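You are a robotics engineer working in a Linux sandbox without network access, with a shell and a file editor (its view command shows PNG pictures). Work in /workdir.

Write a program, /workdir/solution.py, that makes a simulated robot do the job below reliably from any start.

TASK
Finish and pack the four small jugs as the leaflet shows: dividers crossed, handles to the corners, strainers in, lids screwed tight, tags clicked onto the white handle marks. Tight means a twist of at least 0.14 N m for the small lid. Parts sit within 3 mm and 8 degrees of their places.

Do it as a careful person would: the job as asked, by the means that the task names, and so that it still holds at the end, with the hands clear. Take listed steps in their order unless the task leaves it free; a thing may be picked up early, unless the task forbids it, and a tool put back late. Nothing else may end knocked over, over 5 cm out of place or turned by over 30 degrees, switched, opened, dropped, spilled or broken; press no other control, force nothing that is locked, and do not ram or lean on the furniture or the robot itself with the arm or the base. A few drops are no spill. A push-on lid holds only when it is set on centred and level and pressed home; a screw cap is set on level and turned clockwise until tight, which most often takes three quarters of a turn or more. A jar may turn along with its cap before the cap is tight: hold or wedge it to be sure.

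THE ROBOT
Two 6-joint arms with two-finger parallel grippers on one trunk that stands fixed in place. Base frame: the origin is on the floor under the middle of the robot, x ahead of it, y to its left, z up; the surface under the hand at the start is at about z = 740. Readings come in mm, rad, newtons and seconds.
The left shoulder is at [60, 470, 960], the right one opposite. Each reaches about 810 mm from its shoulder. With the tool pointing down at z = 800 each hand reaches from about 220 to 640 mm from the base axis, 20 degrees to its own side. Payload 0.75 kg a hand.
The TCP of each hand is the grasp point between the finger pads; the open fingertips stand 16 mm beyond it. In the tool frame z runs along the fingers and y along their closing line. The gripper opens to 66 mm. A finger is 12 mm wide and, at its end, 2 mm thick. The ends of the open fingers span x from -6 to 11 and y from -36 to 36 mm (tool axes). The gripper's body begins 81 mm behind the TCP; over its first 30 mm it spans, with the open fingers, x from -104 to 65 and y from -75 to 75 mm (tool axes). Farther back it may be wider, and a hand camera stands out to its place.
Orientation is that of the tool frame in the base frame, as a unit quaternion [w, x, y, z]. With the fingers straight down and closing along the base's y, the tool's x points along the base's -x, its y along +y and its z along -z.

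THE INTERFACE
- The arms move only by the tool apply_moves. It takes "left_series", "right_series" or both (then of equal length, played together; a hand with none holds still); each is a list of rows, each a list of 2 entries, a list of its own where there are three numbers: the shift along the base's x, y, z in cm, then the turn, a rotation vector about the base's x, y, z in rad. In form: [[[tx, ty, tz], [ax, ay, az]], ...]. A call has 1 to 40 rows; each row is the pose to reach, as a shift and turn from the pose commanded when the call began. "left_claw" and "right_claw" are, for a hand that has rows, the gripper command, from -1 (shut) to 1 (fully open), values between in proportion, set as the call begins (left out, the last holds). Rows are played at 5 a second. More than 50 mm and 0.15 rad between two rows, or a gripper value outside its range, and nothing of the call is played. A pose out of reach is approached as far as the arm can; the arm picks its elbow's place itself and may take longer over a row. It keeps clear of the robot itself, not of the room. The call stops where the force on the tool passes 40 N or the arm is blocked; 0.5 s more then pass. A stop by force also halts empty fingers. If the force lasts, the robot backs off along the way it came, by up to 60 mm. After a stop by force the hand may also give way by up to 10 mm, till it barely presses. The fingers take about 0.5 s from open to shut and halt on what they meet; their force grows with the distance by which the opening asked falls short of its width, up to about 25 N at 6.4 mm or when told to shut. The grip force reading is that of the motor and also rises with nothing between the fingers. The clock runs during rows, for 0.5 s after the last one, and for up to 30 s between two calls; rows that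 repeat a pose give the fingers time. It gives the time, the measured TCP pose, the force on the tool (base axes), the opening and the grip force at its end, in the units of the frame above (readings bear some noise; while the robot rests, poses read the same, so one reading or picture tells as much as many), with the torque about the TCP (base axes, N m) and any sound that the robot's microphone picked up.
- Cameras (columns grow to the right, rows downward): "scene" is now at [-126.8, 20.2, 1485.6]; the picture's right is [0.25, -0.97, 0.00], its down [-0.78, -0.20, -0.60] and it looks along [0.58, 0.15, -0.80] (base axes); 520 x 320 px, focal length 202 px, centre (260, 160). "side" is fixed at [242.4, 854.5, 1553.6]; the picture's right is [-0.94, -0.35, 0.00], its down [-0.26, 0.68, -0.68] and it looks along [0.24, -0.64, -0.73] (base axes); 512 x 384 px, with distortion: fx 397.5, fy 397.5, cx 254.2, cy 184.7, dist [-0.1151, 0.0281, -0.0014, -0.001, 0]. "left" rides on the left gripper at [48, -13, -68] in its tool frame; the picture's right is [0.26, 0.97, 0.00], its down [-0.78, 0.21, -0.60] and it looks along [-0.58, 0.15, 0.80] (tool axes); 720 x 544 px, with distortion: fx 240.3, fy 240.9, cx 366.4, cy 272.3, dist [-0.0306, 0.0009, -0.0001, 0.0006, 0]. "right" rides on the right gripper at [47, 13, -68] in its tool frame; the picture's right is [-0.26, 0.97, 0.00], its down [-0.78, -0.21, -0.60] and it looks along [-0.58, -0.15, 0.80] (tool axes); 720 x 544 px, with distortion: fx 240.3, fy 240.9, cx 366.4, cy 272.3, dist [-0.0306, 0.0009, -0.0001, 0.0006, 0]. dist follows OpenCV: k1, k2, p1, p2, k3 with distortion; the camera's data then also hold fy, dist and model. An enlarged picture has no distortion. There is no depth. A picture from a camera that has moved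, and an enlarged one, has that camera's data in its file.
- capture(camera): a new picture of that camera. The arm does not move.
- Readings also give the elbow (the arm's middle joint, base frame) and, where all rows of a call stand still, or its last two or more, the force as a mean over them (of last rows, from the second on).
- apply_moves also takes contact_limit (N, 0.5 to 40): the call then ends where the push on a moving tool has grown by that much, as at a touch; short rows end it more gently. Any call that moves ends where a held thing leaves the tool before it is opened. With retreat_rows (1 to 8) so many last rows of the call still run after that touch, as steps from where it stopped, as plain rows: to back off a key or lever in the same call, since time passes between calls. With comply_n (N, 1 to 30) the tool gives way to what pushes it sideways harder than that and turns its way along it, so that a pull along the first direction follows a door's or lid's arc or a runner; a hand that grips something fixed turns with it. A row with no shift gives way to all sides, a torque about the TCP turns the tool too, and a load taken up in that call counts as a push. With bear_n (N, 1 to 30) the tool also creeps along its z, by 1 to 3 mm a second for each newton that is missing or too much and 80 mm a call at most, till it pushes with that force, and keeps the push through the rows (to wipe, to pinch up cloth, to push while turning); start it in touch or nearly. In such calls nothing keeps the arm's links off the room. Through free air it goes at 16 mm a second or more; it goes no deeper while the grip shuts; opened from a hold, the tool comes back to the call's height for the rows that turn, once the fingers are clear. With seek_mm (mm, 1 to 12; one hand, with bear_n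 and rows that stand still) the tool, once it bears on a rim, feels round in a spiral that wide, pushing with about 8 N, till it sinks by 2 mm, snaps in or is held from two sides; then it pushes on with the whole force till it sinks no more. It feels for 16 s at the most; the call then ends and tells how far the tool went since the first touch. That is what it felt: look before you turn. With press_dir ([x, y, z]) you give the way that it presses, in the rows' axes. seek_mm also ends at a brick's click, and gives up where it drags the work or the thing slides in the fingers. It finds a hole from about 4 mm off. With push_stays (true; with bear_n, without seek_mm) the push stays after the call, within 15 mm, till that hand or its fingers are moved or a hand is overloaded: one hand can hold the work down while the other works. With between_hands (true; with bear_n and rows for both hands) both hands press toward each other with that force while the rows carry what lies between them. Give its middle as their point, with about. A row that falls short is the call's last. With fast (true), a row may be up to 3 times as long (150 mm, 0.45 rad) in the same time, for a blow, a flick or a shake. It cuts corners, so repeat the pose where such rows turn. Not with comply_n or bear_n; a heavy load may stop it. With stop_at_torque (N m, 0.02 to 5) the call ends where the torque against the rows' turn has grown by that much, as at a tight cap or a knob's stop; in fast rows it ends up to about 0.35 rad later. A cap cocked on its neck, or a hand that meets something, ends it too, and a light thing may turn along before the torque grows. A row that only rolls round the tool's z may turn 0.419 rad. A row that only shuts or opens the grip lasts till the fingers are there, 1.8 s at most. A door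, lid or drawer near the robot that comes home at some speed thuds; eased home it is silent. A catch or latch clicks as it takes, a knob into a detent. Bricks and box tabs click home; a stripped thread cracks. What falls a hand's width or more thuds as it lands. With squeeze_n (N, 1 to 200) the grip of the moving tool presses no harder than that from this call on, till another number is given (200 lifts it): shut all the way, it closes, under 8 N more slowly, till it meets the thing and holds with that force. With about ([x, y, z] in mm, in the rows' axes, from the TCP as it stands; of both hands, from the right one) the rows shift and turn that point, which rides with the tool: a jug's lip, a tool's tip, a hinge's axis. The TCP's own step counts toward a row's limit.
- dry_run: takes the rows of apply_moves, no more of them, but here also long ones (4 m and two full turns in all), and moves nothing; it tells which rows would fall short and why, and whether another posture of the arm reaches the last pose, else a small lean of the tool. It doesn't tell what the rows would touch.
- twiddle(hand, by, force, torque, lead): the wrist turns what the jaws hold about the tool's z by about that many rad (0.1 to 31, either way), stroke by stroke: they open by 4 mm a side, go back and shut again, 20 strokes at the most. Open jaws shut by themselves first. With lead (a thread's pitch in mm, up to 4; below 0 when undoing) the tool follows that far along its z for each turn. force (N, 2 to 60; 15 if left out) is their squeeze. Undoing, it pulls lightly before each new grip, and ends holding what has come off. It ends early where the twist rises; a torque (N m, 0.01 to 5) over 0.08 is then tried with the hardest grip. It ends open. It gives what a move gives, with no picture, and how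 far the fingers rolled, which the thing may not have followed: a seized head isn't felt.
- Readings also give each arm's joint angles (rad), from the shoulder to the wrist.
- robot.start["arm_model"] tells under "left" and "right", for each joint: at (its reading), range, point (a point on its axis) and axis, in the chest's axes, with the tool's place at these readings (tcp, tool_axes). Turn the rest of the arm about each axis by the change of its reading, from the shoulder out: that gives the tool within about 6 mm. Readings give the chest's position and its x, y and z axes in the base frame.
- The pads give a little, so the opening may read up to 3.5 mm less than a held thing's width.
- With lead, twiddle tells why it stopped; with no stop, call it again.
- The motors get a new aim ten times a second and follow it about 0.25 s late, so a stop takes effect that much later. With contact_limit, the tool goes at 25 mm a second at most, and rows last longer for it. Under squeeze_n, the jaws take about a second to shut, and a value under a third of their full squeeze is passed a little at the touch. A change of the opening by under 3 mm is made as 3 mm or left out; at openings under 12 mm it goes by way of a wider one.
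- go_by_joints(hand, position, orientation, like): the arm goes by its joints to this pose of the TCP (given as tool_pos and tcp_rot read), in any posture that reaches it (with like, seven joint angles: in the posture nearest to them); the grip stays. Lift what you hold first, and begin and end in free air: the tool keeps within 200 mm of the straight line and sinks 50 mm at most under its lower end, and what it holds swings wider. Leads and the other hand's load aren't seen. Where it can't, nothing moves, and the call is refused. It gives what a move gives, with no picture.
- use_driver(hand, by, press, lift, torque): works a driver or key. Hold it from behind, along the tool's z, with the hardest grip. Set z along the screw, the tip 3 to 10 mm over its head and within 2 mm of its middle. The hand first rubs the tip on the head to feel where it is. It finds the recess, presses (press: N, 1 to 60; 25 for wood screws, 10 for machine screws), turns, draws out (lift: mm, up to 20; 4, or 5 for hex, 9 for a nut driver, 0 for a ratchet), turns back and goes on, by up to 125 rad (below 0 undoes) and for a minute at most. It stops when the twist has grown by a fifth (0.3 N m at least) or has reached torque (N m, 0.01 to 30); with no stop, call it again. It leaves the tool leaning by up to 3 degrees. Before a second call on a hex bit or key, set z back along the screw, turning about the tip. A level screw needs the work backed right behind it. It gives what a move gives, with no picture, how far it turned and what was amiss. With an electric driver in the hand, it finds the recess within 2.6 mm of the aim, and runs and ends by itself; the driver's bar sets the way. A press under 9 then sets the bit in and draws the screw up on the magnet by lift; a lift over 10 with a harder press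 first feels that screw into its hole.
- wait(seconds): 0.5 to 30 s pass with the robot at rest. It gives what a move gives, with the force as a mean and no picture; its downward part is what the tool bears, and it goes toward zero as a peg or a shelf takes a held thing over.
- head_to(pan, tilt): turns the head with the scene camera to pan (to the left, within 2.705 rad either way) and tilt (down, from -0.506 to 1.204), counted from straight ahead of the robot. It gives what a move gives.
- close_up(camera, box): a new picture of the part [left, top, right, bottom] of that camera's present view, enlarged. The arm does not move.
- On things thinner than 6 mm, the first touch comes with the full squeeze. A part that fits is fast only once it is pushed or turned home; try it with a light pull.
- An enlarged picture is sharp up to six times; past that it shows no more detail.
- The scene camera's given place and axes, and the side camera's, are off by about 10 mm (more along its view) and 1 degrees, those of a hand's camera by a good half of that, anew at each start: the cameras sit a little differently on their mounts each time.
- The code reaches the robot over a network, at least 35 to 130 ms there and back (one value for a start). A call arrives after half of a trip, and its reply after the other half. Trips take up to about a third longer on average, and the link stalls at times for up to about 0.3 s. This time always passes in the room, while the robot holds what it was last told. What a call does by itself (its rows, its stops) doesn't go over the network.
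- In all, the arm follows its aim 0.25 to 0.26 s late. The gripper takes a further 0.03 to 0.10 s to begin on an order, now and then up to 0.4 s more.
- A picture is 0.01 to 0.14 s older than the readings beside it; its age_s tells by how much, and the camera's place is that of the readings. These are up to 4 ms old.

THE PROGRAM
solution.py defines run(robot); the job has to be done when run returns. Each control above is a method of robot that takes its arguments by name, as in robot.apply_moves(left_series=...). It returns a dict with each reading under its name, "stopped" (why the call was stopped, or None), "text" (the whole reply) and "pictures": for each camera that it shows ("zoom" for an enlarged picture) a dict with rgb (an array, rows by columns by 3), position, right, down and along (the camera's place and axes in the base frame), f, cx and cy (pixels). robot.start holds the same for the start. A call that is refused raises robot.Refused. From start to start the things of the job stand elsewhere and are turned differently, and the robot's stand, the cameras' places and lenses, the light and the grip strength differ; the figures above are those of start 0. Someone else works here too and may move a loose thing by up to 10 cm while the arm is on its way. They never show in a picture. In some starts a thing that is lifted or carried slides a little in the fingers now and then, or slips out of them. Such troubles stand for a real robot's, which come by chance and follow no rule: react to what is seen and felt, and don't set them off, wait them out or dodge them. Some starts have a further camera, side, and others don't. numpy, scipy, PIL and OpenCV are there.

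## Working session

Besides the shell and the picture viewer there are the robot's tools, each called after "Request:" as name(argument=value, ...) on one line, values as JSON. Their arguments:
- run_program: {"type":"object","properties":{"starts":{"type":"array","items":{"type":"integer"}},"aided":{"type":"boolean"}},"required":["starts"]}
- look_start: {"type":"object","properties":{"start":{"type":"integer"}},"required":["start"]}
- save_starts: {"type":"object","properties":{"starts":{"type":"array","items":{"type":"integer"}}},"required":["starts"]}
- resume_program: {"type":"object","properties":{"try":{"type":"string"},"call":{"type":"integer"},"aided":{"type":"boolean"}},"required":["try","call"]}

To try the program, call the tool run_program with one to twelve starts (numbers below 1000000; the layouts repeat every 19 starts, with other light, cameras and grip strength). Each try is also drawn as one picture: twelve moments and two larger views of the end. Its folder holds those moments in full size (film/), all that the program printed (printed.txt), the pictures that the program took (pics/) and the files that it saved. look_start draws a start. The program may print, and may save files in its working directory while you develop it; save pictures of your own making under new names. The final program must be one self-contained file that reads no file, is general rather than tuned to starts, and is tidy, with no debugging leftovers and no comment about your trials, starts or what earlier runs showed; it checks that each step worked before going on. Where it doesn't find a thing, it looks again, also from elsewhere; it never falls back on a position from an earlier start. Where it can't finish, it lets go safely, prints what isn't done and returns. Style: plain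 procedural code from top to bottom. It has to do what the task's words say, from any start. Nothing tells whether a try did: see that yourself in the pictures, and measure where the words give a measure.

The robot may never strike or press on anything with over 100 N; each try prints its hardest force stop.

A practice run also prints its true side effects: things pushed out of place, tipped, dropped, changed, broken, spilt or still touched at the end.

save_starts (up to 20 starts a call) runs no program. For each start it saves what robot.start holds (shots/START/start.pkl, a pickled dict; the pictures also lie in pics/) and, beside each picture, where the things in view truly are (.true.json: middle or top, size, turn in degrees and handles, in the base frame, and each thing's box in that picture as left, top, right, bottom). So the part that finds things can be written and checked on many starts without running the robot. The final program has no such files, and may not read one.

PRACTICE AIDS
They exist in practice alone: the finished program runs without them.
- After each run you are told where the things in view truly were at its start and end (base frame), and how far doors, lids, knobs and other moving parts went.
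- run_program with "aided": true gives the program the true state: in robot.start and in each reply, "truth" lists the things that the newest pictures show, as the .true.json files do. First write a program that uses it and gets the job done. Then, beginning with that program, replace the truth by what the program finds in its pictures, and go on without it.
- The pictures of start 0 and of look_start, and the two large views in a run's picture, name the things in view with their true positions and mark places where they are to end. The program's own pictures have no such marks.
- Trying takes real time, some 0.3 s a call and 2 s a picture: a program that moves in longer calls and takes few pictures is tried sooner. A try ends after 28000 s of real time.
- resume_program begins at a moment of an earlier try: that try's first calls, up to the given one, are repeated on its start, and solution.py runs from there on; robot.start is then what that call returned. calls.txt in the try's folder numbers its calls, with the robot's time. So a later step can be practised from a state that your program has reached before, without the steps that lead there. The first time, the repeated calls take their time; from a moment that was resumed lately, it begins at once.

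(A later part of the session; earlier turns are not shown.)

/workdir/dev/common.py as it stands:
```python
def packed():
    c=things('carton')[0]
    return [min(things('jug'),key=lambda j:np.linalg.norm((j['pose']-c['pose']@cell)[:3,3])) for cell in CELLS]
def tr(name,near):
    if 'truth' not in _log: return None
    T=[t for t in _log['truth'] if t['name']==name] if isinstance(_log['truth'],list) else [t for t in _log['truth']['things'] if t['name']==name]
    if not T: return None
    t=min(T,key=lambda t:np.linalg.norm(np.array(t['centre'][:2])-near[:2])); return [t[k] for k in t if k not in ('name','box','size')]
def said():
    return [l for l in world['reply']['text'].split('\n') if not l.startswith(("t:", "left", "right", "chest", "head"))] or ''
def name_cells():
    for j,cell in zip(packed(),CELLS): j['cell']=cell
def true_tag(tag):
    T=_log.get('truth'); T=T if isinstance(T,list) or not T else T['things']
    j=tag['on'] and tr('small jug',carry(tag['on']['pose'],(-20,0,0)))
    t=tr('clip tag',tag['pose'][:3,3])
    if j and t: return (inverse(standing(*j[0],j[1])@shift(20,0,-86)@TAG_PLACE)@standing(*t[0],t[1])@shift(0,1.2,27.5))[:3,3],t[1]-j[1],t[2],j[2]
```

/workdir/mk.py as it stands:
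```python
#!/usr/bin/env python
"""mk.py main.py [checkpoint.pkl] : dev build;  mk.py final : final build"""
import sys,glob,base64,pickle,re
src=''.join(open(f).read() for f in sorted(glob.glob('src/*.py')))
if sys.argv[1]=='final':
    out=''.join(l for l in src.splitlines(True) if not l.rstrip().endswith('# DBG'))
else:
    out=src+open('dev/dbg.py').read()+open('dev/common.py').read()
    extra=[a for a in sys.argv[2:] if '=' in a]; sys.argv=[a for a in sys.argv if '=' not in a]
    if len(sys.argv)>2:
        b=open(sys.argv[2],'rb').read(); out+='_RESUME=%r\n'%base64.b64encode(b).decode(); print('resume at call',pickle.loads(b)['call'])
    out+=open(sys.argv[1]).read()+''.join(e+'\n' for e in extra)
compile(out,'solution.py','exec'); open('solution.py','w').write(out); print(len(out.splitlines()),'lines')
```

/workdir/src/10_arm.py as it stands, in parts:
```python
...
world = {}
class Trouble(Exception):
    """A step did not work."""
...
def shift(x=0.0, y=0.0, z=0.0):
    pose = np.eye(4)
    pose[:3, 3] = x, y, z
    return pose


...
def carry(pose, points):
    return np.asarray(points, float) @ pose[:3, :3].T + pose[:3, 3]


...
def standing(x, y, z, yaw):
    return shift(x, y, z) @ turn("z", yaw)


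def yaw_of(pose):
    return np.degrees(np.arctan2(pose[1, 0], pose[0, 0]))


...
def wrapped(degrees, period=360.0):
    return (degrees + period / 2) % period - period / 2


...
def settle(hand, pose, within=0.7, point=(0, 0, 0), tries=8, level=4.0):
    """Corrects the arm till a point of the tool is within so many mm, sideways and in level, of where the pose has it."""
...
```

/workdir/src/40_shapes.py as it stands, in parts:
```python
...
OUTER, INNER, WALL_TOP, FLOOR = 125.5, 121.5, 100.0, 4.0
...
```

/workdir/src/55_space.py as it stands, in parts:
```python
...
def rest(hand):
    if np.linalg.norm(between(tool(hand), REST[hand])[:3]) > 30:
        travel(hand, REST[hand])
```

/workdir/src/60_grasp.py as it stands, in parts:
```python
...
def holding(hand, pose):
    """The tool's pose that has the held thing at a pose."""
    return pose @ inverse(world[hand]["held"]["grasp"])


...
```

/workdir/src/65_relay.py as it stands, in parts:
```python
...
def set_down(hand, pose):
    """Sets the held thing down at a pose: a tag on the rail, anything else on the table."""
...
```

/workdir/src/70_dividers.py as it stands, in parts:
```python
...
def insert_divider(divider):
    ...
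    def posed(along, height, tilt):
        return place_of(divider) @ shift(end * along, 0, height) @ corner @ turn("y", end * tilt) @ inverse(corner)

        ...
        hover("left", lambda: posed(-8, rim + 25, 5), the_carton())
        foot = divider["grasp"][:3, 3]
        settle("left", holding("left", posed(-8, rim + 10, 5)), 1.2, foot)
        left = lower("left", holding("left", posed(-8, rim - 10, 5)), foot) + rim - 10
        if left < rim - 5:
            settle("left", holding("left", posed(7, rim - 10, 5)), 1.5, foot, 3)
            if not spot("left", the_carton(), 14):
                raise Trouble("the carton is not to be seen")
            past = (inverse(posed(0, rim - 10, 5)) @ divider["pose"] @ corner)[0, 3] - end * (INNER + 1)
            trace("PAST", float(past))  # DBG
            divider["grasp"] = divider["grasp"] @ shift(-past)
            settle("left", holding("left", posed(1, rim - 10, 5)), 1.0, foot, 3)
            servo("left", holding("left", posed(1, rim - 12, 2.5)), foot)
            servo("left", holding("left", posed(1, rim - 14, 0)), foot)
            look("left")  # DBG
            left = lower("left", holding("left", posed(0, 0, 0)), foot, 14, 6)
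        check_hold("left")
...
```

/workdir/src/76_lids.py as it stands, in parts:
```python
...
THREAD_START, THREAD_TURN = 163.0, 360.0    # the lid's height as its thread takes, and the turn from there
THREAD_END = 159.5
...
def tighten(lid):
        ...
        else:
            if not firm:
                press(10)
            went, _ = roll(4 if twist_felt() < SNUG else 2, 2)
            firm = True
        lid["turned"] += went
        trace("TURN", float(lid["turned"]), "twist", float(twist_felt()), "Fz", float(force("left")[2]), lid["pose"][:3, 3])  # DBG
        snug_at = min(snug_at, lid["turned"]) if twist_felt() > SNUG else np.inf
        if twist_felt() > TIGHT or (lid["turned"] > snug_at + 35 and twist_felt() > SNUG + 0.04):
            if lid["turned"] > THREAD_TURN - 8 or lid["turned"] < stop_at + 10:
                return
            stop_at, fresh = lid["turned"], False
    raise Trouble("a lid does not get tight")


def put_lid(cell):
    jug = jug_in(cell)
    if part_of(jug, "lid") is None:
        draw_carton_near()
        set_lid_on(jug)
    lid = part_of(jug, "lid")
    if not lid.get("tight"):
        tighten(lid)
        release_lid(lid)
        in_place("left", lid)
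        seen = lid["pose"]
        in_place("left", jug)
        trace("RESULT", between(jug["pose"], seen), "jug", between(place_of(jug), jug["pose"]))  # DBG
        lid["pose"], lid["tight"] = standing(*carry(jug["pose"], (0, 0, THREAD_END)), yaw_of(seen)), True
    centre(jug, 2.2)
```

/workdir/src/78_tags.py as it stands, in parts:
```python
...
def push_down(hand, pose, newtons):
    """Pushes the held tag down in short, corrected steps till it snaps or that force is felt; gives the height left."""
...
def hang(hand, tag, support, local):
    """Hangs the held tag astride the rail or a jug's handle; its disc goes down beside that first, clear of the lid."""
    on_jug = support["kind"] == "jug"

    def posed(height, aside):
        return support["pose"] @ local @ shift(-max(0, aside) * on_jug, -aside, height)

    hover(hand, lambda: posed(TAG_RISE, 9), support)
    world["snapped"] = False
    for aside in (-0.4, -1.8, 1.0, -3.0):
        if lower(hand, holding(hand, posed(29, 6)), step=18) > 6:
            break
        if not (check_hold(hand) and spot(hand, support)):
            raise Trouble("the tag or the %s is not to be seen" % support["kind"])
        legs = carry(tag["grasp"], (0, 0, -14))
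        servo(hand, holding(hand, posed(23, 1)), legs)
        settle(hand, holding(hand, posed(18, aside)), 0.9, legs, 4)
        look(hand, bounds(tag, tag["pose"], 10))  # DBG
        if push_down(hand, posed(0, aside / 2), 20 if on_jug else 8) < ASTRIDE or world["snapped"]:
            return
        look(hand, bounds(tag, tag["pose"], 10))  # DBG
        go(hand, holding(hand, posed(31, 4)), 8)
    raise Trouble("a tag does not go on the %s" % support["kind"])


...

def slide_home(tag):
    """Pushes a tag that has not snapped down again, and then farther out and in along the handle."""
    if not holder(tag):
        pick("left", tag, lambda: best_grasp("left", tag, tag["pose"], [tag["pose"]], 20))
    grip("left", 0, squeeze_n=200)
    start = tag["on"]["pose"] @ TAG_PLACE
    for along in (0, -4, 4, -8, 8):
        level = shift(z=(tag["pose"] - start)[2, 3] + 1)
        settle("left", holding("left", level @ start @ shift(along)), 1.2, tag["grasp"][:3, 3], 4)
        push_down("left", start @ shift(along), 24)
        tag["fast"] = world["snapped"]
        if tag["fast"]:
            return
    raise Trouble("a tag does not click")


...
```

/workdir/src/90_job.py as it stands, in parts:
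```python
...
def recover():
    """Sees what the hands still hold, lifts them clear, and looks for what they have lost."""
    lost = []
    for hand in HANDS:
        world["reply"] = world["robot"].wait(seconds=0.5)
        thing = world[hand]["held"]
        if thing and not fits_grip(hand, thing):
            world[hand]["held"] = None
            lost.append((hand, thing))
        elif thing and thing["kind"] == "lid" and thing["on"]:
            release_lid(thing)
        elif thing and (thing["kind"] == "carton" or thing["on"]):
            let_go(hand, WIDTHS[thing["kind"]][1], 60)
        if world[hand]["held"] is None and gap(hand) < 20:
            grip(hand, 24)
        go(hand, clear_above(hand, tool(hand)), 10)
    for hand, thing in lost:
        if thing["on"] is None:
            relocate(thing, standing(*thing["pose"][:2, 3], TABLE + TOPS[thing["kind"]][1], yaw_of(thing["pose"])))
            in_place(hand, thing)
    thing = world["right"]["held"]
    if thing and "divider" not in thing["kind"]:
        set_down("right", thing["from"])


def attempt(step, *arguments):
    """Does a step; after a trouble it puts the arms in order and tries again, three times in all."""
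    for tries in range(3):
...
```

```bash
cd /workdir && python - <<'E'
def sub(f,a,b):
    s=open(f).read(); assert s.count(a)==1,(f,a,s.count(a)); open(f,'w').write(s.replace(a,b))
sub('src/70_dividers.py','end * (INNER + 1)','end * (INNER - 1)')
f='src/76_lids.py'
sub(f,'snug_at + 35','snug_at + 20')
sub(f,'''        lid["pose"], lid["tight"] = standing(*carry(jug["pose"], (0, 0, THREAD_END)), yaw_of(seen)), True
''','''        short = wrapped(yaw_of(seen) - yaw_of(jug["pose"]))
        if short > 5:
            lid["turned"] = THREAD_TURN - short
            raise Trouble("a lid is not screwed home")
        lid["pose"], lid["tight"] = standing(*carry(jug["pose"], (0, 0, THREAD_END)), yaw_of(seen)), True
''')
f='src/78_tags.py'
sub(f,'posed(0, aside / 2), 20 if on_jug else 8)','posed(0, aside / 2), 8)')
sub(f,'''def slide_home(tag):
    """Pushes a tag that has not snapped down again, and then farther out and in along the handle."""''','''def click_home(tag):
    """Pushes a tag that hangs on a handle till it snaps: on the mark first, then farther out and in."""''')
sub(f,'        slide_home(tag)','        click_home(tag)')
sub(f,'''    for along in (0, -4, 4, -8, 8):
        level = shift(z=(tag["pose"] - start)[2, 3] + 1)
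        settle("left", holding("left", level @ start @ shift(along)), 1.2, tag["grasp"][:3, 3], 4)
        push_down("left", start @ shift(along), 24)
''','''    for along in (0, -4, 4, -8, 8):
        level = shift(z=(tag["pose"] - start)[2, 3])
        settle("left", holding("left", shift(z=1) @ level @ start @ shift(along)), 1.5, tag["grasp"][:3, 3], 4)
        push_down("left", level @ start @ shift(along), 24)
''')
f='src/90_job.py'
sub(f,'''        set_down("right", thing["from"])

''','''        set_down("right", thing["from"])
    if world["right"]["held"] is None:
        rest("right")

''')
E
sed -n 1,30p src/78_tags.py
```

```text
# ---------------------------------------------------------------- tags

TAG_PLACE = shift(MARK[0], 0, MARK[2] + CLIP)
ASTRIDE = 6.5                   # below this height over its place, both legs of a tag's clip are beside the bar


def push_down(hand, pose, newtons):
    """Pushes the held tag down in short, corrected steps till it snaps or that force is felt; gives the height left."""
    arm, tag = world[hand], world[hand]["held"]
    top, bands = tag["grasp"][:3, 3], (arm["bias"].copy(), arm["way"].copy())
    for _ in range(16):
        height = (tag["pose"] - pose)[2, 3]
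        servo(hand, holding(hand, shift(z=height - (4.0 if force(hand)[2] < 8 else 2.8)) @ pose), top, 1.5)
        trace("PUSH", force(hand), (inverse(pose) @ tag["pose"])[:3, 3], world["snapped"])  # DBG
        if world["snapped"] or force(hand)[2] > newtons or (tag["pose"] - pose)[2, 3] < -4:
            break
    arm["bias"], arm["way"] = bands
    bear(hand, tool(hand), -2 * UP, top)
    return (tag["pose"] - pose)[2, 3]


def hang(hand, tag, support, local):
    """Hangs the held tag astride the rail or a jug's handle; its disc goes down beside that first, clear of the lid."""
    on_jug = support["kind"] == "jug"

    def posed(height, aside):
        return support["pose"] @ local @ shift(-max(0, aside) * on_jug, -aside, height)
```

```bash
cd /workdir && python - <<'E'
def sub(f,a,b):
    s=open(f).read(); assert s.count(a)==1,(f,a,s.count(a)); open(f,'w').write(s.replace(a,b))
f='src/78_tags.py'
sub(f,'''        level = shift(z=(tag["pose"] - start)[2, 3])
        settle("left", holding("left", shift(z=1) @ level @ start @ shift(along)), 1.5, tag["grasp"][:3, 3], 4)
        push_down("left", level @ start @ shift(along), 24)
''','''        height = (tag["pose"] - start)[2, 3]
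        settle("left", holding("left", start @ shift(along, 0, height + 1)), 1.5, tag["grasp"][:3, 3], 4)
        push_down("left", start @ shift(along, 0, min(0, height)), 24)
''')
E
python mk.py dev/full.py '_LIMIT=9000'; python -m pyflakes solution.py 2>/dev/null | head
```

```text
2274 lines
```

Request:
run_program(starts=[1,2,4,7,9,14,15,16,17,18,3,8], aided=true)

```text
start 1: the program crashed; ended at 61 s after 34 calls; force stops 0; side effects: none; picture: runs/049_start1/film.png
truly, at the start (base frame, mm): display carton middle [470.0, 215.0, 790.0], turned -89.0 degrees; card divider middle [519.0, -61.0, 785.0], turned -88.0 degrees; card divider middle [606.0, -98.0, 785.0], turned -85.0 degrees; small jug middle [379.0, 427.0, 826.0], turned 9.0 degrees; tea strainer middle [402.0, 40.0, 767.0], turned -102.0 degrees; small jug middle [357.0, 587.0, 826.0], turned 2.0 degrees; tea strainer middle [404.0, -43.0, 767.0], turned -83.0 degrees; small jug middle [560.0, 432.0, 826.0], turned -8.0 degrees; tea strainer middle [400.0, -129.0, 767.0], turned -85.0 degrees; small jug middle [536.0, 600.0, 826.0], turned -38.0 degrees; tea strainer middle [407.0, -199.0, 767.0], turned -100.0 degrees; small lid middle [311.0, 36.0, 756.0], turned 38.0 degrees; clip tag middle [460.0, -14.0, 780.0], turned -90.0 degrees; small lid middle [311.0, -52.0, 756.0], turned 32.0 degrees; clip tag middle [460.0, -68.0, 780.0], turned -90.0 degrees; small lid middle [312.0, -141.0, 756.0], turned 43.0 degrees
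truly, at the end (base frame, mm): display carton middle [470.0, 215.0, 790.0], turned -89.0 degrees; card divider middle [519.0, -61.0, 785.0], turned -88.0 degrees; card divider middle [606.0, -98.0, 785.0], turned -85.0 degrees; small jug middle [379.0, 427.0, 826.0], turned 9.0 degrees; tea strainer middle [402.0, 40.0, 767.0], turned -102.0 degrees; small jug middle [357.0, 587.0, 826.0], turned 2.0 degrees; tea strainer middle [404.0, -43.0, 767.0], turned -83.0 degrees; small jug middle [560.0, 432.0, 826.0], turned -8.0 degrees; tea strainer middle [400.0, -129.0, 767.0], turned -85.0 degrees; small jug middle [536.0, 600.0, 826.0], turned -38.0 degrees; tea strainer middle [407.0, -199.0, 767.0], turned -100.0 degrees; small lid middle [311.0, 36.0, 756.0], turned 38.0 degrees; clip tag middle [460.0, -14.0, 780.0], turned -90.0 degrees; small lid middle [311.0, -52.0, 756.0], turned 32.0 degrees; clip tag middle [460.0, -68.0, 780.0], turned -90.0 degrees; small lid middle [312.0, -141.0, 756.0], turned 43.0 degrees
Timeout (0:04:00)!
Thread 0x00007f16c36e6780 (most recent call first):
  File "solution.py", line 683 in slopes_at
  File "solution.py", line 951 in edge_maps
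  File "solution.py", line 983 in candidates
  File "solution.py", line 1223 in take_stock
  File "solution.py", line 2155 in <lambda>
  File "solution.py", line 2131 in attempt
  File "solution.py", line 2265 in run
  File "<frozen runpy>", line 88 in _run_code
  File "<frozen runpy>", line 203 in _run_module_as_main

start 2: the program crashed; ended at 60 s after 34 calls; force stops 0; side effects: none; picture: runs/049_start2/film.png
truly, at the start (base frame, mm): display carton middle [505.0, 190.0, 790.0], turned -92.0 degrees; card divider middle [526.0, -91.0, 785.0], turned -87.0 degrees; card divider middle [630.0, -89.0, 785.0], turned -91.0 degrees; small jug middle [359.0, 419.0, 826.0], turned 8.0 degrees; tea strainer middle [315.0, 152.0, 767.0], turned -55.0 degrees; small jug middle [355.0, 577.0, 826.0], turned 2.0 degrees; tea strainer middle [398.0, -61.0, 767.0], turned -93.0 degrees; small jug middle [577.0, 440.0, 826.0], turned -13.0 degrees; tea strainer middle [397.0, -140.0, 767.0], turned -92.0 degrees; small jug middle [595.0, 585.0, 826.0], turned -12.0 degrees; tea strainer middle [397.0, -211.0, 767.0], turned -90.0 degrees; small lid middle [311.0, 36.0, 756.0], turned 38.0 degrees; clip tag middle [460.0, -14.0, 780.0], turned -90.0 degrees; small lid middle [311.0, -52.0, 756.0], turned 32.0 degrees; clip tag middle [460.0, -68.0, 780.0], turned -90.0 degrees; small lid middle [312.0, -141.0, 756.0], turned 43.0 degrees
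truly, at the end (base frame, mm): display carton middle [505.0, 190.0, 790.0], turned -92.0 degrees; card divider middle [526.0, -91.0, 785.0], turned -87.0 degrees; card divider middle [630.0, -89.0, 785.0], turned -91.0 degrees; small jug middle [359.0, 419.0, 826.0], turned 8.0 degrees; tea strainer middle [315.0, 152.0, 767.0], turned -55.0 degrees; small jug middle [355.0, 577.0, 826.0], turned 2.0 degrees; tea strainer middle [398.0, -61.0, 767.0], turned -93.0 degrees; small jug middle [577.0, 440.0, 826.0], turned -13.0 degrees; tea strainer middle [397.0, -140.0, 767.0], turned -92.0 degrees; small jug middle [595.0, 585.0, 826.0], turned -12.0 degrees; tea strainer middle [397.0, -211.0, 767.0], turned -90.0 degrees; small lid middle [311.0, 36.0, 756.0], turned 38.0 degrees; clip tag middle [460.0, -14.0, 780.0], turned -90.0 degrees; small lid middle [311.0, -52.0, 756.0], turned 32.0 degrees; clip tag middle [460.0, -68.0, 780.0], turned -90.0 degrees; small lid middle [312.0, -141.0, 756.0], turned 43.0 degrees
Timeout (0:04:00)!
Thread 0x00007f719dec4780 (most recent call first):
  File "solution.py", line 683 in slopes_at
  File "solution.py", line 951 in edge_maps
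  File "solution.py", line 983 in candidates
  File "solution.py", line 1223 in take_stock
  File "solution.py", line 2155 in <lambda>
  File "solution.py", line 2131 in attempt
  File "solution.py", line 2265 in run
  File "<frozen runpy>", line 88 in _run_code
  File "<frozen runpy>", line 203 in _run_module_as_main

start 4: the program did not end by itself; ended at 60 s after 34 calls; force stops 0; side effects: none; picture: runs/049_start4/film.png
truly, at the start (base frame, mm): display carton middle [473.0, 220.0, 790.0], turned -90.0 degrees; card divider middle [525.0, -91.0, 785.0], turned -91.0 degrees; card divider middle [607.0, -93.0, 785.0], turned -94.0 degrees; small jug middle [338.0, 416.0, 826.0], turned -10.0 degrees; tea strainer middle [397.0, 20.0, 767.0], turned -90.0 degrees; small jug middle [336.0, 530.0, 826.0], turned 1.0 degrees; tea strainer middle [397.0, -55.0, 767.0], turned -86.0 degrees; small jug middle [528.0, 442.0, 826.0], turned -18.0 degrees; tea strainer middle [397.0, -141.0, 767.0], turned -95.0 degrees; small jug middle [554.0, 622.0, 826.0], turned 24.0 degrees; tea strainer middle [404.0, -220.0, 767.0], turned -76.0 degrees; small lid middle [311.0, 36.0, 756.0], turned 38.0 degrees; clip tag middle [460.0, -14.0, 780.0], turned -90.0 degrees; small lid middle [311.0, -52.0, 756.0], turned 32.0 degrees; clip tag middle [460.0, -68.0, 780.0], turned -90.0 degrees; small lid middle [312.0, -141.0, 756.0], turned 43.0 degrees
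truly, at the end (base frame, mm): display carton middle [473.0, 220.0, 790.0], turned -90.0 degrees; card divider middle [525.0, -91.0, 785.0], turned -91.0 degrees; card divider middle [607.0, -93.0, 785.0], turned -94.0 degrees; small jug middle [338.0, 416.0, 826.0], turned -10.0 degrees; tea strainer middle [397.0, 20.0, 767.0], turned -90.0 degrees; small jug middle [336.0, 530.0, 826.0], turned 1.0 degrees; tea strainer middle [397.0, -55.0, 767.0], turned -86.0 degrees; small jug middle [528.0, 442.0, 826.0], turned -18.0 degrees; tea strainer middle [397.0, -141.0, 767.0], turned -95.0 degrees; small jug middle [554.0, 622.0, 826.0], turned 24.0 degrees; tea strainer middle [404.0, -220.0, 767.0], turned -76.0 degrees; small lid middle [311.0, 36.0, 756.0], turned 38.0 degrees; clip tag middle [460.0, -14.0, 780.0], turned -90.0 degrees; small lid middle [311.0, -52.0, 756.0], turned 32.0 degrees; clip tag middle [460.0, -68.0, 780.0], turned -90.0 degrees; small lid middle [312.0, -141.0, 756.0], turned 43.0 degrees

start 7: the program crashed; ended at 61 s after 34 calls; force stops 0; side effects: none; picture: runs/049_start7/film.png
truly, at the start (base frame, mm): display carton middle [441.0, 216.0, 790.0], turned -92.0 degrees; card divider middle [533.0, -112.0, 785.0], turned -89.0 degrees; card divider middle [645.0, -121.0, 785.0], turned -91.0 degrees; small jug middle [386.0, 448.0, 826.0], turned 0.0 degrees; tea strainer middle [400.0, 5.0, 767.0], turned -100.0 degrees; small jug middle [361.0, 591.0, 826.0], turned 3.0 degrees; tea strainer middle [397.0, -57.0, 767.0], turned -90.0 degrees; small jug middle [561.0, 418.0, 826.0], turned 5.0 degrees; tea strainer middle [401.0, -146.0, 767.0], turned -81.0 degrees; small jug middle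 [523.0, 577.0, 826.0], turned 9.0 degrees; tea strainer middle [405.0, -227.0, 767.0], turned -77.0 degrees; small lid middle [311.0, 36.0, 756.0], turned 38.0 degrees; clip tag middle [460.0, -14.0, 780.0], turned -90.0 degrees; small lid middle [311.0, -52.0, 756.0], turned 32.0 degrees; clip tag middle [460.0, -68.0, 780.0], turned -90.0 degrees; small lid middle [312.0, -141.0, 756.0], turned 43.0 degrees
truly, at the end (base frame, mm): display carton middle [441.0, 216.0, 790.0], turned -92.0 degrees; card divider middle [533.0, -112.0, 785.0], turned -89.0 degrees; card divider middle [645.0, -121.0, 785.0], turned -91.0 degrees; small jug middle [386.0, 448.0, 826.0], turned 0.0 degrees; tea strainer middle [400.0, 5.0, 767.0], turned -100.0 degrees; small jug middle [361.0, 591.0, 826.0], turned 3.0 degrees; tea strainer middle [397.0, -57.0, 767.0], turned -90.0 degrees; small jug middle [561.0, 418.0, 826.0], turned 5.0 degrees; tea strainer middle [401.0, -146.0, 767.0], turned -81.0 degrees; small jug middle [523.0, 577.0, 826.0], turned 9.0 degrees; tea strainer middle [405.0, -227.0, 767.0], turned -77.0 degrees; small lid middle [311.0, 36.0, 756.0], turned 38.0 degrees; clip tag middle [460.0, -14.0, 780.0], turned -90.0 degrees; small lid middle [311.0, -52.0, 756.0], turned 32.0 degrees; clip tag middle [460.0, -68.0, 780.0], turned -90.0 degrees; small lid middle [312.0, -141.0, 756.0], turned 43.0 degrees
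Timeout (0:04:00)!
Thread 0x00007f123b2a9780 (most recent call first):
  File "solution.py", line 622 in blocked
  File "solution.py", line 643 in in_sight
  File "solution.py", line 977 in candidates
  File "solution.py", line 1223 in take_stock
  File "solution.py", line 2155 in <lambda>
  File "solution.py", line 2131 in attempt
  File "solution.py", line 2265 in run
  File "<frozen runpy>", line 88 in _run_code
  File "<frozen runpy>", line 203 in _run_module_as_main

start 9: the program did not end by itself; ended at 61 s after 34 calls; force stops 0; side effects: none; picture: runs/049_start9/film.png
truly, at the start (base frame, mm): display carton middle [459.0, 212.0, 790.0], turned -91.0 degrees; card divider middle [522.0, -109.0, 785.0], turned -88.0 degrees; card divider middle [633.0, -56.0, 785.0], turned -85.0 degrees; small jug middle [349.0, 410.0, 826.0], turned 2.0 degrees; tea strainer middle [398.0, 6.0, 767.0], turned -82.0 degrees; small jug middle [366.0, 543.0, 826.0], turned -18.0 degrees; tea strainer middle [404.0, -70.0, 767.0], turned -84.0 degrees; small jug middle [583.0, 444.0, 826.0], turned 5.0 degrees; tea strainer middle [403.0, -144.0, 767.0], turned -90.0 degrees; small jug middle [620.0, 605.0, 826.0], turned 7.0 degrees; tea strainer middle [410.0, -261.0, 767.0], turned -51.0 degrees; small lid middle [311.0, 36.0, 756.0], turned 38.0 degrees; clip tag middle [460.0, -14.0, 780.0], turned -90.0 degrees; small lid middle [311.0, -52.0, 756.0], turned 32.0 degrees; clip tag middle [460.0, -68.0, 780.0], turned -90.0 degrees; small lid middle [312.0, -141.0, 756.0], turned 43.0 degrees
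truly, at the end (base frame, mm): display carton middle [459.0, 212.0, 790.0], turned -91.0 degrees; card divider middle [522.0, -109.0, 785.0], turned -88.0 degrees; card divider middle [633.0, -56.0, 785.0], turned -85.0 degrees; small jug middle [349.0, 410.0, 826.0], turned 2.0 degrees; tea strainer middle [398.0, 6.0, 767.0], turned -82.0 degrees; small jug middle [366.0, 543.0, 826.0], turned -18.0 degrees; tea strainer middle [404.0, -70.0, 767.0], turned -84.0 degrees; small jug middle [583.0, 444.0, 826.0], turned 5.0 degrees; tea strainer middle [403.0, -144.0, 767.0], turned -90.0 degrees; small jug middle [620.0, 605.0, 826.0], turned 7.0 degrees; tea strainer middle [410.0, -261.0, 767.0], turned -51.0 degrees; small lid middle [311.0, 36.0, 756.0], turned 38.0 degrees; clip tag middle [460.0, -14.0, 780.0], turned -90.0 degrees; small lid middle [311.0, -52.0, 756.0], turned 32.0 degrees; clip tag middle [460.0, -68.0, 780.0], turned -90.0 degrees; small lid middle [312.0, -141.0, 756.0], turned 43.0 degrees

start 14: the program crashed; ended at 62 s after 34 calls; force stops 0; side effects: none; picture: runs/049_start14/film.png
truly, at the start (base frame, mm): display carton middle [490.0, 212.0, 790.0], turned -90.0 degrees; card divider middle [525.0, -102.0, 785.0], turned -88.0 degrees; card divider middle [611.0, -70.0, 785.0], turned -86.0 degrees; small jug middle [339.0, 415.0, 826.0], turned -10.0 degrees; tea strainer middle [409.0, 23.0, 767.0], turned -84.0 degrees; small jug middle [359.0, 550.0, 826.0], turned -7.0 degrees; tea strainer middle [402.0, -53.0, 767.0], turned -87.0 degrees; small jug middle [526.0, 414.0, 826.0], turned 10.0 degrees; tea strainer middle [396.0, -124.0, 767.0], turned -86.0 degrees; small jug middle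 [519.0, 598.0, 826.0], turned 6.0 degrees; tea strainer middle [411.0, -211.0, 767.0], turned -94.0 degrees; small lid middle [311.0, 36.0, 756.0], turned 38.0 degrees; clip tag middle [460.0, -14.0, 780.0], turned -90.0 degrees; small lid middle [311.0, -52.0, 756.0], turned 32.0 degrees; clip tag middle [460.0, -68.0, 780.0], turned -90.0 degrees; small lid middle [312.0, -141.0, 756.0], turned 43.0 degrees
truly, at the end (base frame, mm): display carton middle [490.0, 212.0, 790.0], turned -90.0 degrees; card divider middle [525.0, -102.0, 785.0], turned -88.0 degrees; card divider middle [611.0, -70.0, 785.0], turned -86.0 degrees; small jug middle [339.0, 415.0, 826.0], turned -10.0 degrees; tea strainer middle [409.0, 23.0, 767.0], turned -84.0 degrees; small jug middle [359.0, 550.0, 826.0], turned -7.0 degrees; tea strainer middle [402.0, -53.0, 767.0], turned -87.0 degrees; small jug middle [526.0, 414.0, 826.0], turned 10.0 degrees; tea strainer middle [396.0, -124.0, 767.0], turned -86.0 degrees; small jug middle [519.0, 598.0, 826.0], turned 6.0 degrees; tea strainer middle [411.0, -211.0, 767.0], turned -94.0 degrees; small lid middle [311.0, 36.0, 756.0], turned 38.0 degrees; clip tag middle [460.0, -14.0, 780.0], turned -90.0 degrees; small lid middle [311.0, -52.0, 756.0], turned 32.0 degrees; clip tag middle [460.0, -68.0, 780.0], turned -90.0 degrees; small lid middle [312.0, -141.0, 756.0], turned 43.0 degrees
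Timeout (0:04:00)!
Thread 0x00007fe5816c3780 (most recent call first):
  File "solution.py", line 956 in edge_maps
  File "solution.py", line 983 in candidates
  File "solution.py", line 1223 in take_stock
  File "solution.py", line 2155 in <lambda>
  File "solution.py", line 2131 in attempt
  File "solution.py", line 2265 in run
  File "<frozen runpy>", line 88 in _run_code
  File "<frozen runpy>", line 203 in _run_module_as_main

start 15: the program did not end by itself; ended at 62 s after 34 calls; force stops 0; side effects: none; picture: runs/049_start15/film.png
truly, at the start (base frame, mm): display carton middle [460.0, 210.0, 790.0], turned -90.0 degrees; card divider middle [520.0, -98.0, 785.0], turned -91.0 degrees; card divider middle [597.0, -102.0, 785.0], turned -89.0 degrees; small jug middle [351.0, 426.0, 826.0], turned -8.0 degrees; tea strainer middle [404.0, 22.0, 767.0], turned -98.0 degrees; small jug middle [367.0, 608.0, 826.0], turned 15.0 degrees; tea strainer middle [403.0, -64.0, 767.0], turned -95.0 degrees; small jug middle [618.0, 423.0, 826.0], turned -18.0 degrees; tea strainer middle [397.0, -134.0, 767.0], turned -90.0 degrees; small jug middle [571.0, 616.0, 826.0], turned -32.0 degrees; tea strainer middle [405.0, -207.0, 767.0], turned -100.0 degrees; small lid middle [311.0, 36.0, 756.0], turned 38.0 degrees; clip tag middle [460.0, -14.0, 780.0], turned -90.0 degrees; small lid middle [311.0, -52.0, 756.0], turned 32.0 degrees; clip tag middle [460.0, -68.0, 780.0], turned -90.0 degrees; small lid middle [312.0, -141.0, 756.0], turned 43.0 degrees
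truly, at the end (base frame, mm): display carton middle [460.0, 210.0, 790.0], turned -90.0 degrees; card divider middle [520.0, -98.0, 785.0], turned -91.0 degrees; card divider middle [597.0, -102.0, 785.0], turned -89.0 degrees; small jug middle [351.0, 426.0, 826.0], turned -8.0 degrees; tea strainer middle [404.0, 22.0, 767.0], turned -98.0 degrees; small jug middle [367.0, 608.0, 826.0], turned 15.0 degrees; tea strainer middle [403.0, -64.0, 767.0], turned -95.0 degrees; small jug middle [618.0, 423.0, 826.0], turned -18.0 degrees; tea strainer middle [397.0, -134.0, 767.0], turned -90.0 degrees; small jug middle [571.0, 616.0, 826.0], turned -32.0 degrees; tea strainer middle [405.0, -207.0, 767.0], turned -100.0 degrees; small lid middle [311.0, 36.0, 756.0], turned 38.0 degrees; clip tag middle [460.0, -14.0, 780.0], turned -90.0 degrees; small lid middle [311.0, -52.0, 756.0], turned 32.0 degrees; clip tag middle [460.0, -68.0, 780.0], turned -90.0 degrees; small lid middle [312.0, -141.0, 756.0], turned 43.0 degrees

start 16: the program crashed; ended at 63 s after 34 calls; force stops 0; side effects: none; picture: runs/049_start16/film.png
truly, at the start (base frame, mm): display carton middle [470.0, 224.0, 790.0], turned -91.0 degrees; card divider middle [517.0, -78.0, 785.0], turned -90.0 degrees; card divider middle [603.0, -103.0, 785.0], turned -88.0 degrees; small jug middle [355.0, 426.0, 826.0], turned 5.0 degrees; tea strainer middle [398.0, 53.0, 767.0], turned -91.0 degrees; small jug middle [376.0, 607.0, 826.0], turned -5.0 degrees; tea strainer middle [402.0, -36.0, 767.0], turned -73.0 degrees; small jug middle [521.0, 454.0, 826.0], turned -8.0 degrees; tea strainer middle [410.0, -102.0, 767.0], turned -100.0 degrees; small jug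 middle [604.0, 609.0, 826.0], turned 6.0 degrees; tea strainer middle [399.0, -229.0, 767.0], turned -82.0 degrees; small lid middle [311.0, 36.0, 756.0], turned 38.0 degrees; clip tag middle [460.0, -14.0, 780.0], turned -90.0 degrees; small lid middle [311.0, -52.0, 756.0], turned 32.0 degrees; clip tag middle [460.0, -68.0, 780.0], turned -90.0 degrees; small lid middle [312.0, -141.0, 756.0], turned 43.0 degrees
truly, at the end (base frame, mm): display carton middle [470.0, 224.0, 790.0], turned -91.0 degrees; card divider middle [517.0, -78.0, 785.0], turned -90.0 degrees; card divider middle [603.0, -103.0, 785.0], turned -88.0 degrees; small jug middle [355.0, 426.0, 826.0], turned 5.0 degrees; tea strainer middle [398.0, 53.0, 767.0], turned -91.0 degrees; small jug middle [376.0, 607.0, 826.0], turned -5.0 degrees; tea strainer middle [402.0, -36.0, 767.0], turned -73.0 degrees; small jug middle [521.0, 454.0, 826.0], turned -8.0 degrees; tea strainer middle [410.0, -102.0, 767.0], turned -100.0 degrees; small jug middle [604.0, 609.0, 826.0], turned 6.0 degrees; tea strainer middle [399.0, -229.0, 767.0], turned -82.0 degrees; small lid middle [311.0, 36.0, 756.0], turned 38.0 degrees; clip tag middle [460.0, -14.0, 780.0], turned -90.0 degrees; small lid middle [311.0, -52.0, 756.0], turned 32.0 degrees; clip tag middle [460.0, -68.0, 780.0], turned -90.0 degrees; small lid middle [312.0, -141.0, 756.0], turned 43.0 degrees
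Timeout (0:04:00)!
Thread 0x00007fc31f342780 (most recent call first):
  File "solution.py", line 983 in candidates
  File "solution.py", line 1223 in take_stock
  File "solution.py", line 2155 in <lambda>
  File "solution.py", line 2131 in attempt
  File "solution.py", line 2265 in run
  File "<frozen runpy>", line 88 in _run_code
  File "<frozen runpy>", line 203 in _run_module_as_main

start 17: the program did not end by itself; ended at 62 s after 34 calls; force stops 0; side effects: none; picture: runs/049_start17/film.png
truly, at the start (base frame, mm): display carton middle [460.0, 210.0, 790.0], turned -90.0 degrees; card divider middle [519.0, -108.0, 785.0], turned -89.0 degrees; card divider middle [604.0, -70.0, 785.0], turned -87.0 degrees; small jug middle [349.0, 405.0, 826.0], turned -5.0 degrees; tea strainer middle [406.0, 13.0, 767.0], turned -91.0 degrees; small jug middle [371.0, 551.0, 826.0], turned 21.0 degrees; tea strainer middle [403.0, -50.0, 767.0], turned -93.0 degrees; small jug middle [561.0, 447.0, 826.0], turned -10.0 degrees; tea strainer middle [407.0, -135.0, 767.0], turned -95.0 degrees; small jug middle [561.0, 614.0, 826.0], turned 21.0 degrees; tea strainer middle [403.0, -234.0, 767.0], turned -70.0 degrees; small lid middle [311.0, 36.0, 756.0], turned 38.0 degrees; clip tag middle [460.0, -14.0, 780.0], turned -90.0 degrees; small lid middle [311.0, -52.0, 756.0], turned 32.0 degrees; clip tag middle [460.0, -68.0, 780.0], turned -90.0 degrees; small lid middle [312.0, -141.0, 756.0], turned 43.0 degrees
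truly, at the end (base frame, mm): display carton middle [460.0, 210.0, 790.0], turned -90.0 degrees; card divider middle [519.0, -108.0, 785.0], turned -89.0 degrees; card divider middle [604.0, -70.0, 785.0], turned -87.0 degrees; small jug middle [349.0, 405.0, 826.0], turned -5.0 degrees; tea strainer middle [406.0, 13.0, 767.0], turned -91.0 degrees; small jug middle [371.0, 551.0, 826.0], turned 21.0 degrees; tea strainer middle [403.0, -50.0, 767.0], turned -93.0 degrees; small jug middle [561.0, 447.0, 826.0], turned -10.0 degrees; tea strainer middle [407.0, -135.0, 767.0], turned -95.0 degrees; small jug middle [561.0, 614.0, 826.0], turned 21.0 degrees; tea strainer middle [403.0, -234.0, 767.0], turned -70.0 degrees; small lid middle [311.0, 36.0, 756.0], turned 38.0 degrees; clip tag middle [460.0, -14.0, 780.0], turned -90.0 degrees; small lid middle [311.0, -52.0, 756.0], turned 32.0 degrees; clip tag middle [460.0, -68.0, 780.0], turned -90.0 degrees; small lid middle [312.0, -141.0, 756.0], turned 43.0 degrees

start 18: the program crashed; ended at 63 s after 34 calls; force stops 0; side effects: none; picture: runs/049_start18/film.png
truly, at the start (base frame, mm): display carton middle [500.0, 217.0, 790.0], turned -90.0 degrees; card divider middle [529.0, -49.0, 785.0], turned -88.0 degrees; card divider middle [600.0, -90.0, 785.0], turned -90.0 degrees; small jug middle [342.0, 422.0, 826.0], turned -10.0 degrees; tea strainer middle [334.0, 133.0, 767.0], turned -91.0 degrees; small jug middle [370.0, 574.0, 826.0], turned 1.0 degrees; tea strainer middle [410.0, -40.0, 767.0], turned -94.0 degrees; small jug middle [604.0, 430.0, 826.0], turned -11.0 degrees; tea strainer middle [407.0, -146.0, 767.0], turned -85.0 degrees; small jug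 middle [658.0, 567.0, 826.0], turned -10.0 degrees; tea strainer middle [408.0, -240.0, 767.0], turned -88.0 degrees; small lid middle [311.0, 36.0, 756.0], turned 38.0 degrees; clip tag middle [460.0, -14.0, 780.0], turned -90.0 degrees; small lid middle [311.0, -52.0, 756.0], turned 32.0 degrees; clip tag middle [460.0, -68.0, 780.0], turned -90.0 degrees; small lid middle [312.0, -141.0, 756.0], turned 43.0 degrees
truly, at the end (base frame, mm): display carton middle [500.0, 217.0, 790.0], turned -90.0 degrees; card divider middle [529.0, -49.0, 785.0], turned -88.0 degrees; card divider middle [600.0, -90.0, 785.0], turned -90.0 degrees; small jug middle [342.0, 422.0, 826.0], turned -10.0 degrees; tea strainer middle [334.0, 133.0, 767.0], turned -91.0 degrees; small jug middle [370.0, 574.0, 826.0], turned 1.0 degrees; tea strainer middle [410.0, -40.0, 767.0], turned -94.0 degrees; small jug middle [604.0, 430.0, 826.0], turned -11.0 degrees; tea strainer middle [407.0, -146.0, 767.0], turned -85.0 degrees; small jug middle [658.0, 567.0, 826.0], turned -10.0 degrees; tea strainer middle [408.0, -240.0, 767.0], turned -88.0 degrees; small lid middle [311.0, 36.0, 756.0], turned 38.0 degrees; clip tag middle [460.0, -14.0, 780.0], turned -90.0 degrees; small lid middle [311.0, -52.0, 756.0], turned 32.0 degrees; clip tag middle [460.0, -68.0, 780.0], turned -90.0 degrees; small lid middle [312.0, -141.0, 756.0], turned 43.0 degrees
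Timeout (0:04:00)!
Thread 0x00007f8754751780 (most recent call first):
  File "solution.py", line 980 in candidates
  File "solution.py", line 1223 in take_stock
  File "solution.py", line 2155 in <lambda>
  File "solution.py", line 2131 in attempt
  File "solution.py", line 2265 in run
  File "<frozen runpy>", line 88 in _run_code
  File "<frozen runpy>", line 203 in _run_module_as_main

start 3: the program crashed; ended at 61 s after 34 calls; force stops 0; side effects: none; picture: runs/049_start3/film.png
truly, at the start (base frame, mm): display carton middle [460.0, 210.0, 790.0], turned -90.0 degrees; card divider middle [529.0, -101.0, 785.0], turned -90.0 degrees; card divider middle [613.0, -116.0, 785.0], turned -88.0 degrees; small jug middle [370.0, 423.0, 826.0], turned 26.0 degrees; tea strainer middle [396.0, 16.0, 767.0], turned -94.0 degrees; small jug middle [367.0, 585.0, 826.0], turned 28.0 degrees; tea strainer middle [397.0, -68.0, 767.0], turned -90.0 degrees; small jug middle [589.0, 409.0, 826.0], turned -14.0 degrees; tea strainer middle [407.0, -137.0, 767.0], turned -91.0 degrees; small jug middle [594.0, 576.0, 826.0], turned -26.0 degrees; tea strainer middle [401.0, -197.0, 767.0], turned -91.0 degrees; small lid middle [311.0, 36.0, 756.0], turned 38.0 degrees; clip tag middle [460.0, -14.0, 780.0], turned -90.0 degrees; small lid middle [311.0, -52.0, 756.0], turned 32.0 degrees; clip tag middle [460.0, -68.0, 780.0], turned -90.0 degrees; small lid middle [312.0, -141.0, 756.0], turned 43.0 degrees
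truly, at the end (base frame, mm): display carton middle [460.0, 210.0, 790.0], turned -90.0 degrees; card divider middle [529.0, -101.0, 785.0], turned -90.0 degrees; card divider middle [613.0, -116.0, 785.0], turned -88.0 degrees; small jug middle [370.0, 423.0, 826.0], turned 26.0 degrees; tea strainer middle [396.0, 16.0, 767.0], turned -94.0 degrees; small jug middle [367.0, 585.0, 826.0], turned 28.0 degrees; tea strainer middle [397.0, -68.0, 767.0], turned -90.0 degrees; small jug middle [589.0, 409.0, 826.0], turned -14.0 degrees; tea strainer middle [407.0, -137.0, 767.0], turned -91.0 degrees; small jug middle [594.0, 576.0, 826.0], turned -26.0 degrees; tea strainer middle [401.0, -197.0, 767.0], turned -91.0 degrees; small lid middle [311.0, 36.0, 756.0], turned 38.0 degrees; clip tag middle [460.0, -14.0, 780.0], turned -90.0 degrees; small lid middle [311.0, -52.0, 756.0], turned 32.0 degrees; clip tag middle [460.0, -68.0, 780.0], turned -90.0 degrees; small lid middle [312.0, -141.0, 756.0], turned 43.0 degrees
Timeout (0:04:00)!
Thread 0x00007fac7991e780 (most recent call first):
  File "solution.py", line 952 in <genexpr>
  File "solution.py", line 952 in edge_maps
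  File "solution.py", line 983 in candidates
  File "solution.py", line 1223 in take_stock
  File "solution.py", line 2155 in <lambda>
  File "solution.py", line 2131 in attempt
  File "solution.py", line 2265 in run
  File "<frozen runpy>", line 88 in _run_code
  File "<frozen runpy>", line 203 in _run_module_as_main

start 8: the program crashed; ended at 64 s after 34 calls; force stops 0; side effects: none; picture: runs/049_start8/film.png
truly, at the start (base frame, mm): display carton middle [460.0, 210.0, 790.0], turned -90.0 degrees; card divider middle [523.0, -109.0, 785.0], turned -89.0 degrees; card divider middle [600.0, -90.0, 785.0], turned -90.0 degrees; small jug middle [354.0, 425.0, 826.0], turned 0.0 degrees; tea strainer middle [398.0, 13.0, 767.0], turned -86.0 degrees; small jug middle [353.0, 601.0, 826.0], turned 32.0 degrees; tea strainer middle [399.0, -70.0, 767.0], turned -83.0 degrees; small jug middle [557.0, 422.0, 826.0], turned 12.0 degrees; tea strainer middle [397.0, -134.0, 767.0], turned -90.0 degrees; small jug middle [611.0, 566.0, 826.0], turned -22.0 degrees; tea strainer middle [407.0, -213.0, 767.0], turned -82.0 degrees; small lid middle [311.0, 36.0, 756.0], turned 38.0 degrees; clip tag middle [460.0, -14.0, 780.0], turned -90.0 degrees; small lid middle [311.0, -52.0, 756.0], turned 32.0 degrees; clip tag middle [460.0, -68.0, 780.0], turned -90.0 degrees; small lid middle [312.0, -141.0, 756.0], turned 43.0 degrees
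truly, at the end (base frame, mm): display carton middle [460.0, 210.0, 790.0], turned -90.0 degrees; card divider middle [523.0, -109.0, 785.0], turned -89.0 degrees; card divider middle [600.0, -90.0, 785.0], turned -90.0 degrees; small jug middle [354.0, 425.0, 826.0], turned 0.0 degrees; tea strainer middle [398.0, 13.0, 767.0], turned -86.0 degrees; small jug middle [353.0, 601.0, 826.0], turned 32.0 degrees; tea strainer middle [399.0, -70.0, 767.0], turned -83.0 degrees; small jug middle [557.0, 422.0, 826.0], turned 12.0 degrees; tea strainer middle [397.0, -134.0, 767.0], turned -90.0 degrees; small jug middle [611.0, 566.0, 826.0], turned -22.0 degrees; tea strainer middle [407.0, -213.0, 767.0], turned -82.0 degrees; small lid middle [311.0, 36.0, 756.0], turned 38.0 degrees; clip tag middle [460.0, -14.0, 780.0], turned -90.0 degrees; small lid middle [311.0, -52.0, 756.0], turned 32.0 degrees; clip tag middle [460.0, -68.0, 780.0], turned -90.0 degrees; small lid middle [312.0, -141.0, 756.0], turned 43.0 degrees
Timeout (0:04:00)!
Thread 0x00007efe3e550780 (most recent call first):
  File "solution.py", line 622 in blocked
  File "solution.py", line 646 in in_sight
  File "solution.py", line 977 in candidates
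  File "solution.py", line 1223 in take_stock
  File "solution.py", line 2155 in <lambda>
  File "solution.py", line 2131 in attempt
  File "solution.py", line 2265 in run
  File "<frozen runpy>", line 88 in _run_code
  File "<frozen runpy>", line 203 in _run_module_as_main
```

```bash
cd /workdir; free -m; cat /sys/fs/cgroup/memory.max /sys/fs/cgroup/memory.peak /sys/fs/cgroup/memory.events 2>/dev/null; nproc; df -h . | tail -1; for s in 4 9 15 17 1; do tail -2 runs/049_start$s/log.txt | cut -c1-150; cat runs/049_start$s/printed.txt | head -3; done; cat dev/stock.py | head -30; cat dev/off.py
```

```text
               total        used        free      shared  buff/cache   available
Mem:            3984         292        3771          13          89        3692
Swap:              0           0           0
2
/dev/vda        252G  4.1G   78G   5% /
60.4 found divider (530 -94 -90: 0.53) (612 -96 -94: 0.36) (530 -52 -90: 0.35)
60.4 fit divider [15, 1, 12, 11, 13] [-1.23  1.5   2.95  0.05 -0.12 -0.48] sd [0.11 0.07 0.11 0.07 0.07 0.05] found 816/935
60.6 fit jug [15, 12, 3, 7, 9] [ 0.87 -0.68  2.85 -0.01 -0.03  0.79] sd [0.28 0.24 0.48 0.08 0.09 0.25] found 181/237
60.6 fit jug [5, 12, 3, 9, 7] [ 0.7   1.55  2.45  0.08 -0.2  -3.53] sd [0.19 0.24 0.26 0.08 0.08 0.27] found 198/302
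61.9 found cross divider (598 -98 -89: 0.61) (520 -94 -90: 0.51) (520 -48 -90: 0.40)
61.9 fit cross divider [5, 12, 11, 1, 13] [-0.28 -0.51  1.39  0.01 -0.08 -0.02] sd [0.14 0.09 0.16 0.07 0.08 0.07] found 832/919
61.6 found divider (518 -104 -90: 0.60) (602 -68 -86: 0.41) (334 206 -90: 0.39)
61.6 fit divider [1, 14, 12, 11, 13] [-0.65 -0.12  0.4  -0.05 -0.04  0.71] sd [0.1  0.09 0.12 0.06 0.06 0.04] found 784/956
60.9 fit strainer [14, 11, 12, 10, 13] [ 1.18 -0.34  1.1  -0.01 -0.02  0.02] sd [0.13 0.12 0.19 0.1  0.1  3.  ] found 267/316
60.9 fit strainer [10, 14, 1, 2, 12] [-0.    0.86  0.28  0.   -0.04 -0.01] sd [0.13 0.16 0.2  0.1  0.1  3.  ] found 275/300
Timeout (0:04:00)!
Thread 0x00007f16c36e6780 (most recent call first):
  File "solution.py", line 683 in slopes_at
exec(open('dev/off.py').read())
import time
run=sys.argv[1]; _log['off']=True
vs=[loadv('runs/'+run,n) for n in range(1,16)]
d=pickle.load(open('runs/%s/cp_stock.pkl'%run,'rb')); world.update(d['world']); world['reply']=d['reply']
for v in vs:
    h=v['camera']; v['tools'][h]=chain(h,v['joints']+world[h]['zero'])[2]; v['pose']=v['tools'][h]@world[h]['mount']
world['things']=[]; t=time.time()
take_stock(vs); print(time.time()-t)
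for t in world['things']: print(t['kind'],t['pose'][:3,3].round(1),round(yaw_of(t['pose']),1),'dz %.1f'%(t['pose'][2,3]-TABLE-TOPS[t['kind']][1]))
# offline access to the sources
import glob,pickle,sys,os
os.environ.setdefault('OMP_NUM_THREADS','1'); os.environ.setdefault('OPENBLAS_NUM_THREADS','1')
exec(compile(''.join(open(f).read() for f in sorted(glob.glob('/workdir/src/*.py')))+open('/workdir/dev/dbg.py').read(),'all','exec'))
_log['off']='print'
np.set_printoptions(suppress=True,linewidth=200,precision=2)
class FakeRobot: pass
def fake(start):
    r=FakeRobot(); r.start=pickle.load(open(f'/workdir/shots/{start%19}/start.pkl','rb')); set_up(r)
def old(f):
    p=pickle.load(open(f,'rb')); world['reply']=p['state']
    cam=min(HANDS,key=lambda h:np.linalg.norm(p['position']-p['state'][h+'_tool_pos']))
    return view_of(cam,p)
def loadv(run,n):
    d=pickle.load(open(f'{run}/v{n:03d}.pkl','rb')); world.update(d['world']); world['reply']=d['reply']
    v=d['view']; v['rgb']=cv2.imdecode(v['rgb'],1); return v
```

```bash
cd /workdir && dmesg 2>/dev/null | grep -i -c "killed process"; sed -i "s/cp_stock.pkl/cp_s01.pkl/" dev/stock.py && cat >> dev/stock.py <<'E'
import resource; print('peak MB',resource.getrusage(resource.RUSAGE_SELF).ru_maxrss/1024)
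E
python -m cProfile -o /tmp/prof dev/stock.py 047_start6 | tail -23; python - <<'E'
import pstats; pstats.Stats('/tmp/prof').sort_stats('cumtime').print_stats(18)
E
```

```text
0
42.47846007347107
carton [461.5 211.1 740.9] -0.0 dz 0.9
divider [520.8 -78.3 741.8] -92.4 dz 1.8
cross divider [ 609.9 -101.9  742.3] -85.7 dz 2.3
jug [620.6 608.1 740.4] 5.1 dz 0.4
jug [567.2 447.9 740.5] 29.6 dz 0.5
jug [369.7 605.4 740.4] 36.2 dz 0.4
jug [375.5 441.7 740.1] 171.3 dz 0.1
lid [318.3 -47.3 738.9] 32.1 dz -1.1
lid [ 318.3 -135.7  739.7] 43.9 dz -0.3
lid [ 318.5 -224.1  739.7] 36.1 dz -0.3
lid [318.4  41.6 740.4] 38.4 dz 0.4
strainer [404.3  17.2 740.4] -0.0 dz 0.4
strainer [398.3 -57.4 741.4] -0.0 dz 1.4
strainer [ 407.5 -129.7  741.4] 0.0 dz 1.4
strainer [ 402.6 -216.9  740.9] 0.0 dz 0.9
rail [461.  -94.3 807.2] -89.8 dz 1.7
tag [ 461.4 -122.5  808.5] -89.7 dz 0.5
tag [462.5 -13.3 806.6] -90.5 dz -1.4
tag [461.5 -68.5 809.2] -90.3 dz 1.2
tag [ 461.4 -176.8  808.5] -89.7 dz 0.5
peak MB 523.08984375
Mon Dec 28 05:11:20 2026    /tmp/prof

         4382445 function calls (4361631 primitive calls) in 43.348 seconds

   Ordered by: cumulative time
   List reduced from 2297 to 18 due to restriction <18>

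   ncalls  tottime  percall  cumtime  percall filename:lineno(function)
    379/1    0.003    0.000   43.349   43.349 {built-in method builtins.exec}
        1    0.000    0.000   43.349   43.349 dev/stock.py:1(<module>)
        1    0.003    0.003   42.478   42.478 all:1214(take_stock)
        8    2.536    0.317   36.820    4.602 all:967(candidates)
     1220    0.078    0.000   24.680    0.020 all:634(in_sight)
    18595    9.657    0.001   24.277    0.001 all:613(blocked)
   244374   17.555    0.000   17.555    0.000 {method 'reduce' of 'numpy.ufunc' objects}
      117    4.111    0.035   12.093    0.103 all:948(edge_maps)
    95268    0.048    0.000    6.976    0.000 {method 'max' of 'numpy.ndarray' objects}
    92557    0.044    0.000    6.854    0.000 {method 'min' of 'numpy.ndarray' objects}
       20    0.000    0.000    5.655    0.283 all:1204(refine)
     1100    0.013    0.000    4.478    0.004 all:650(drawn)
       20    0.060    0.003    4.434    0.222 all:711(fit)
    15569    0.636    0.000    3.359    0.000 all:94(unit)
     8393    1.517    0.000    2.304    0.000 all:379(project)
```

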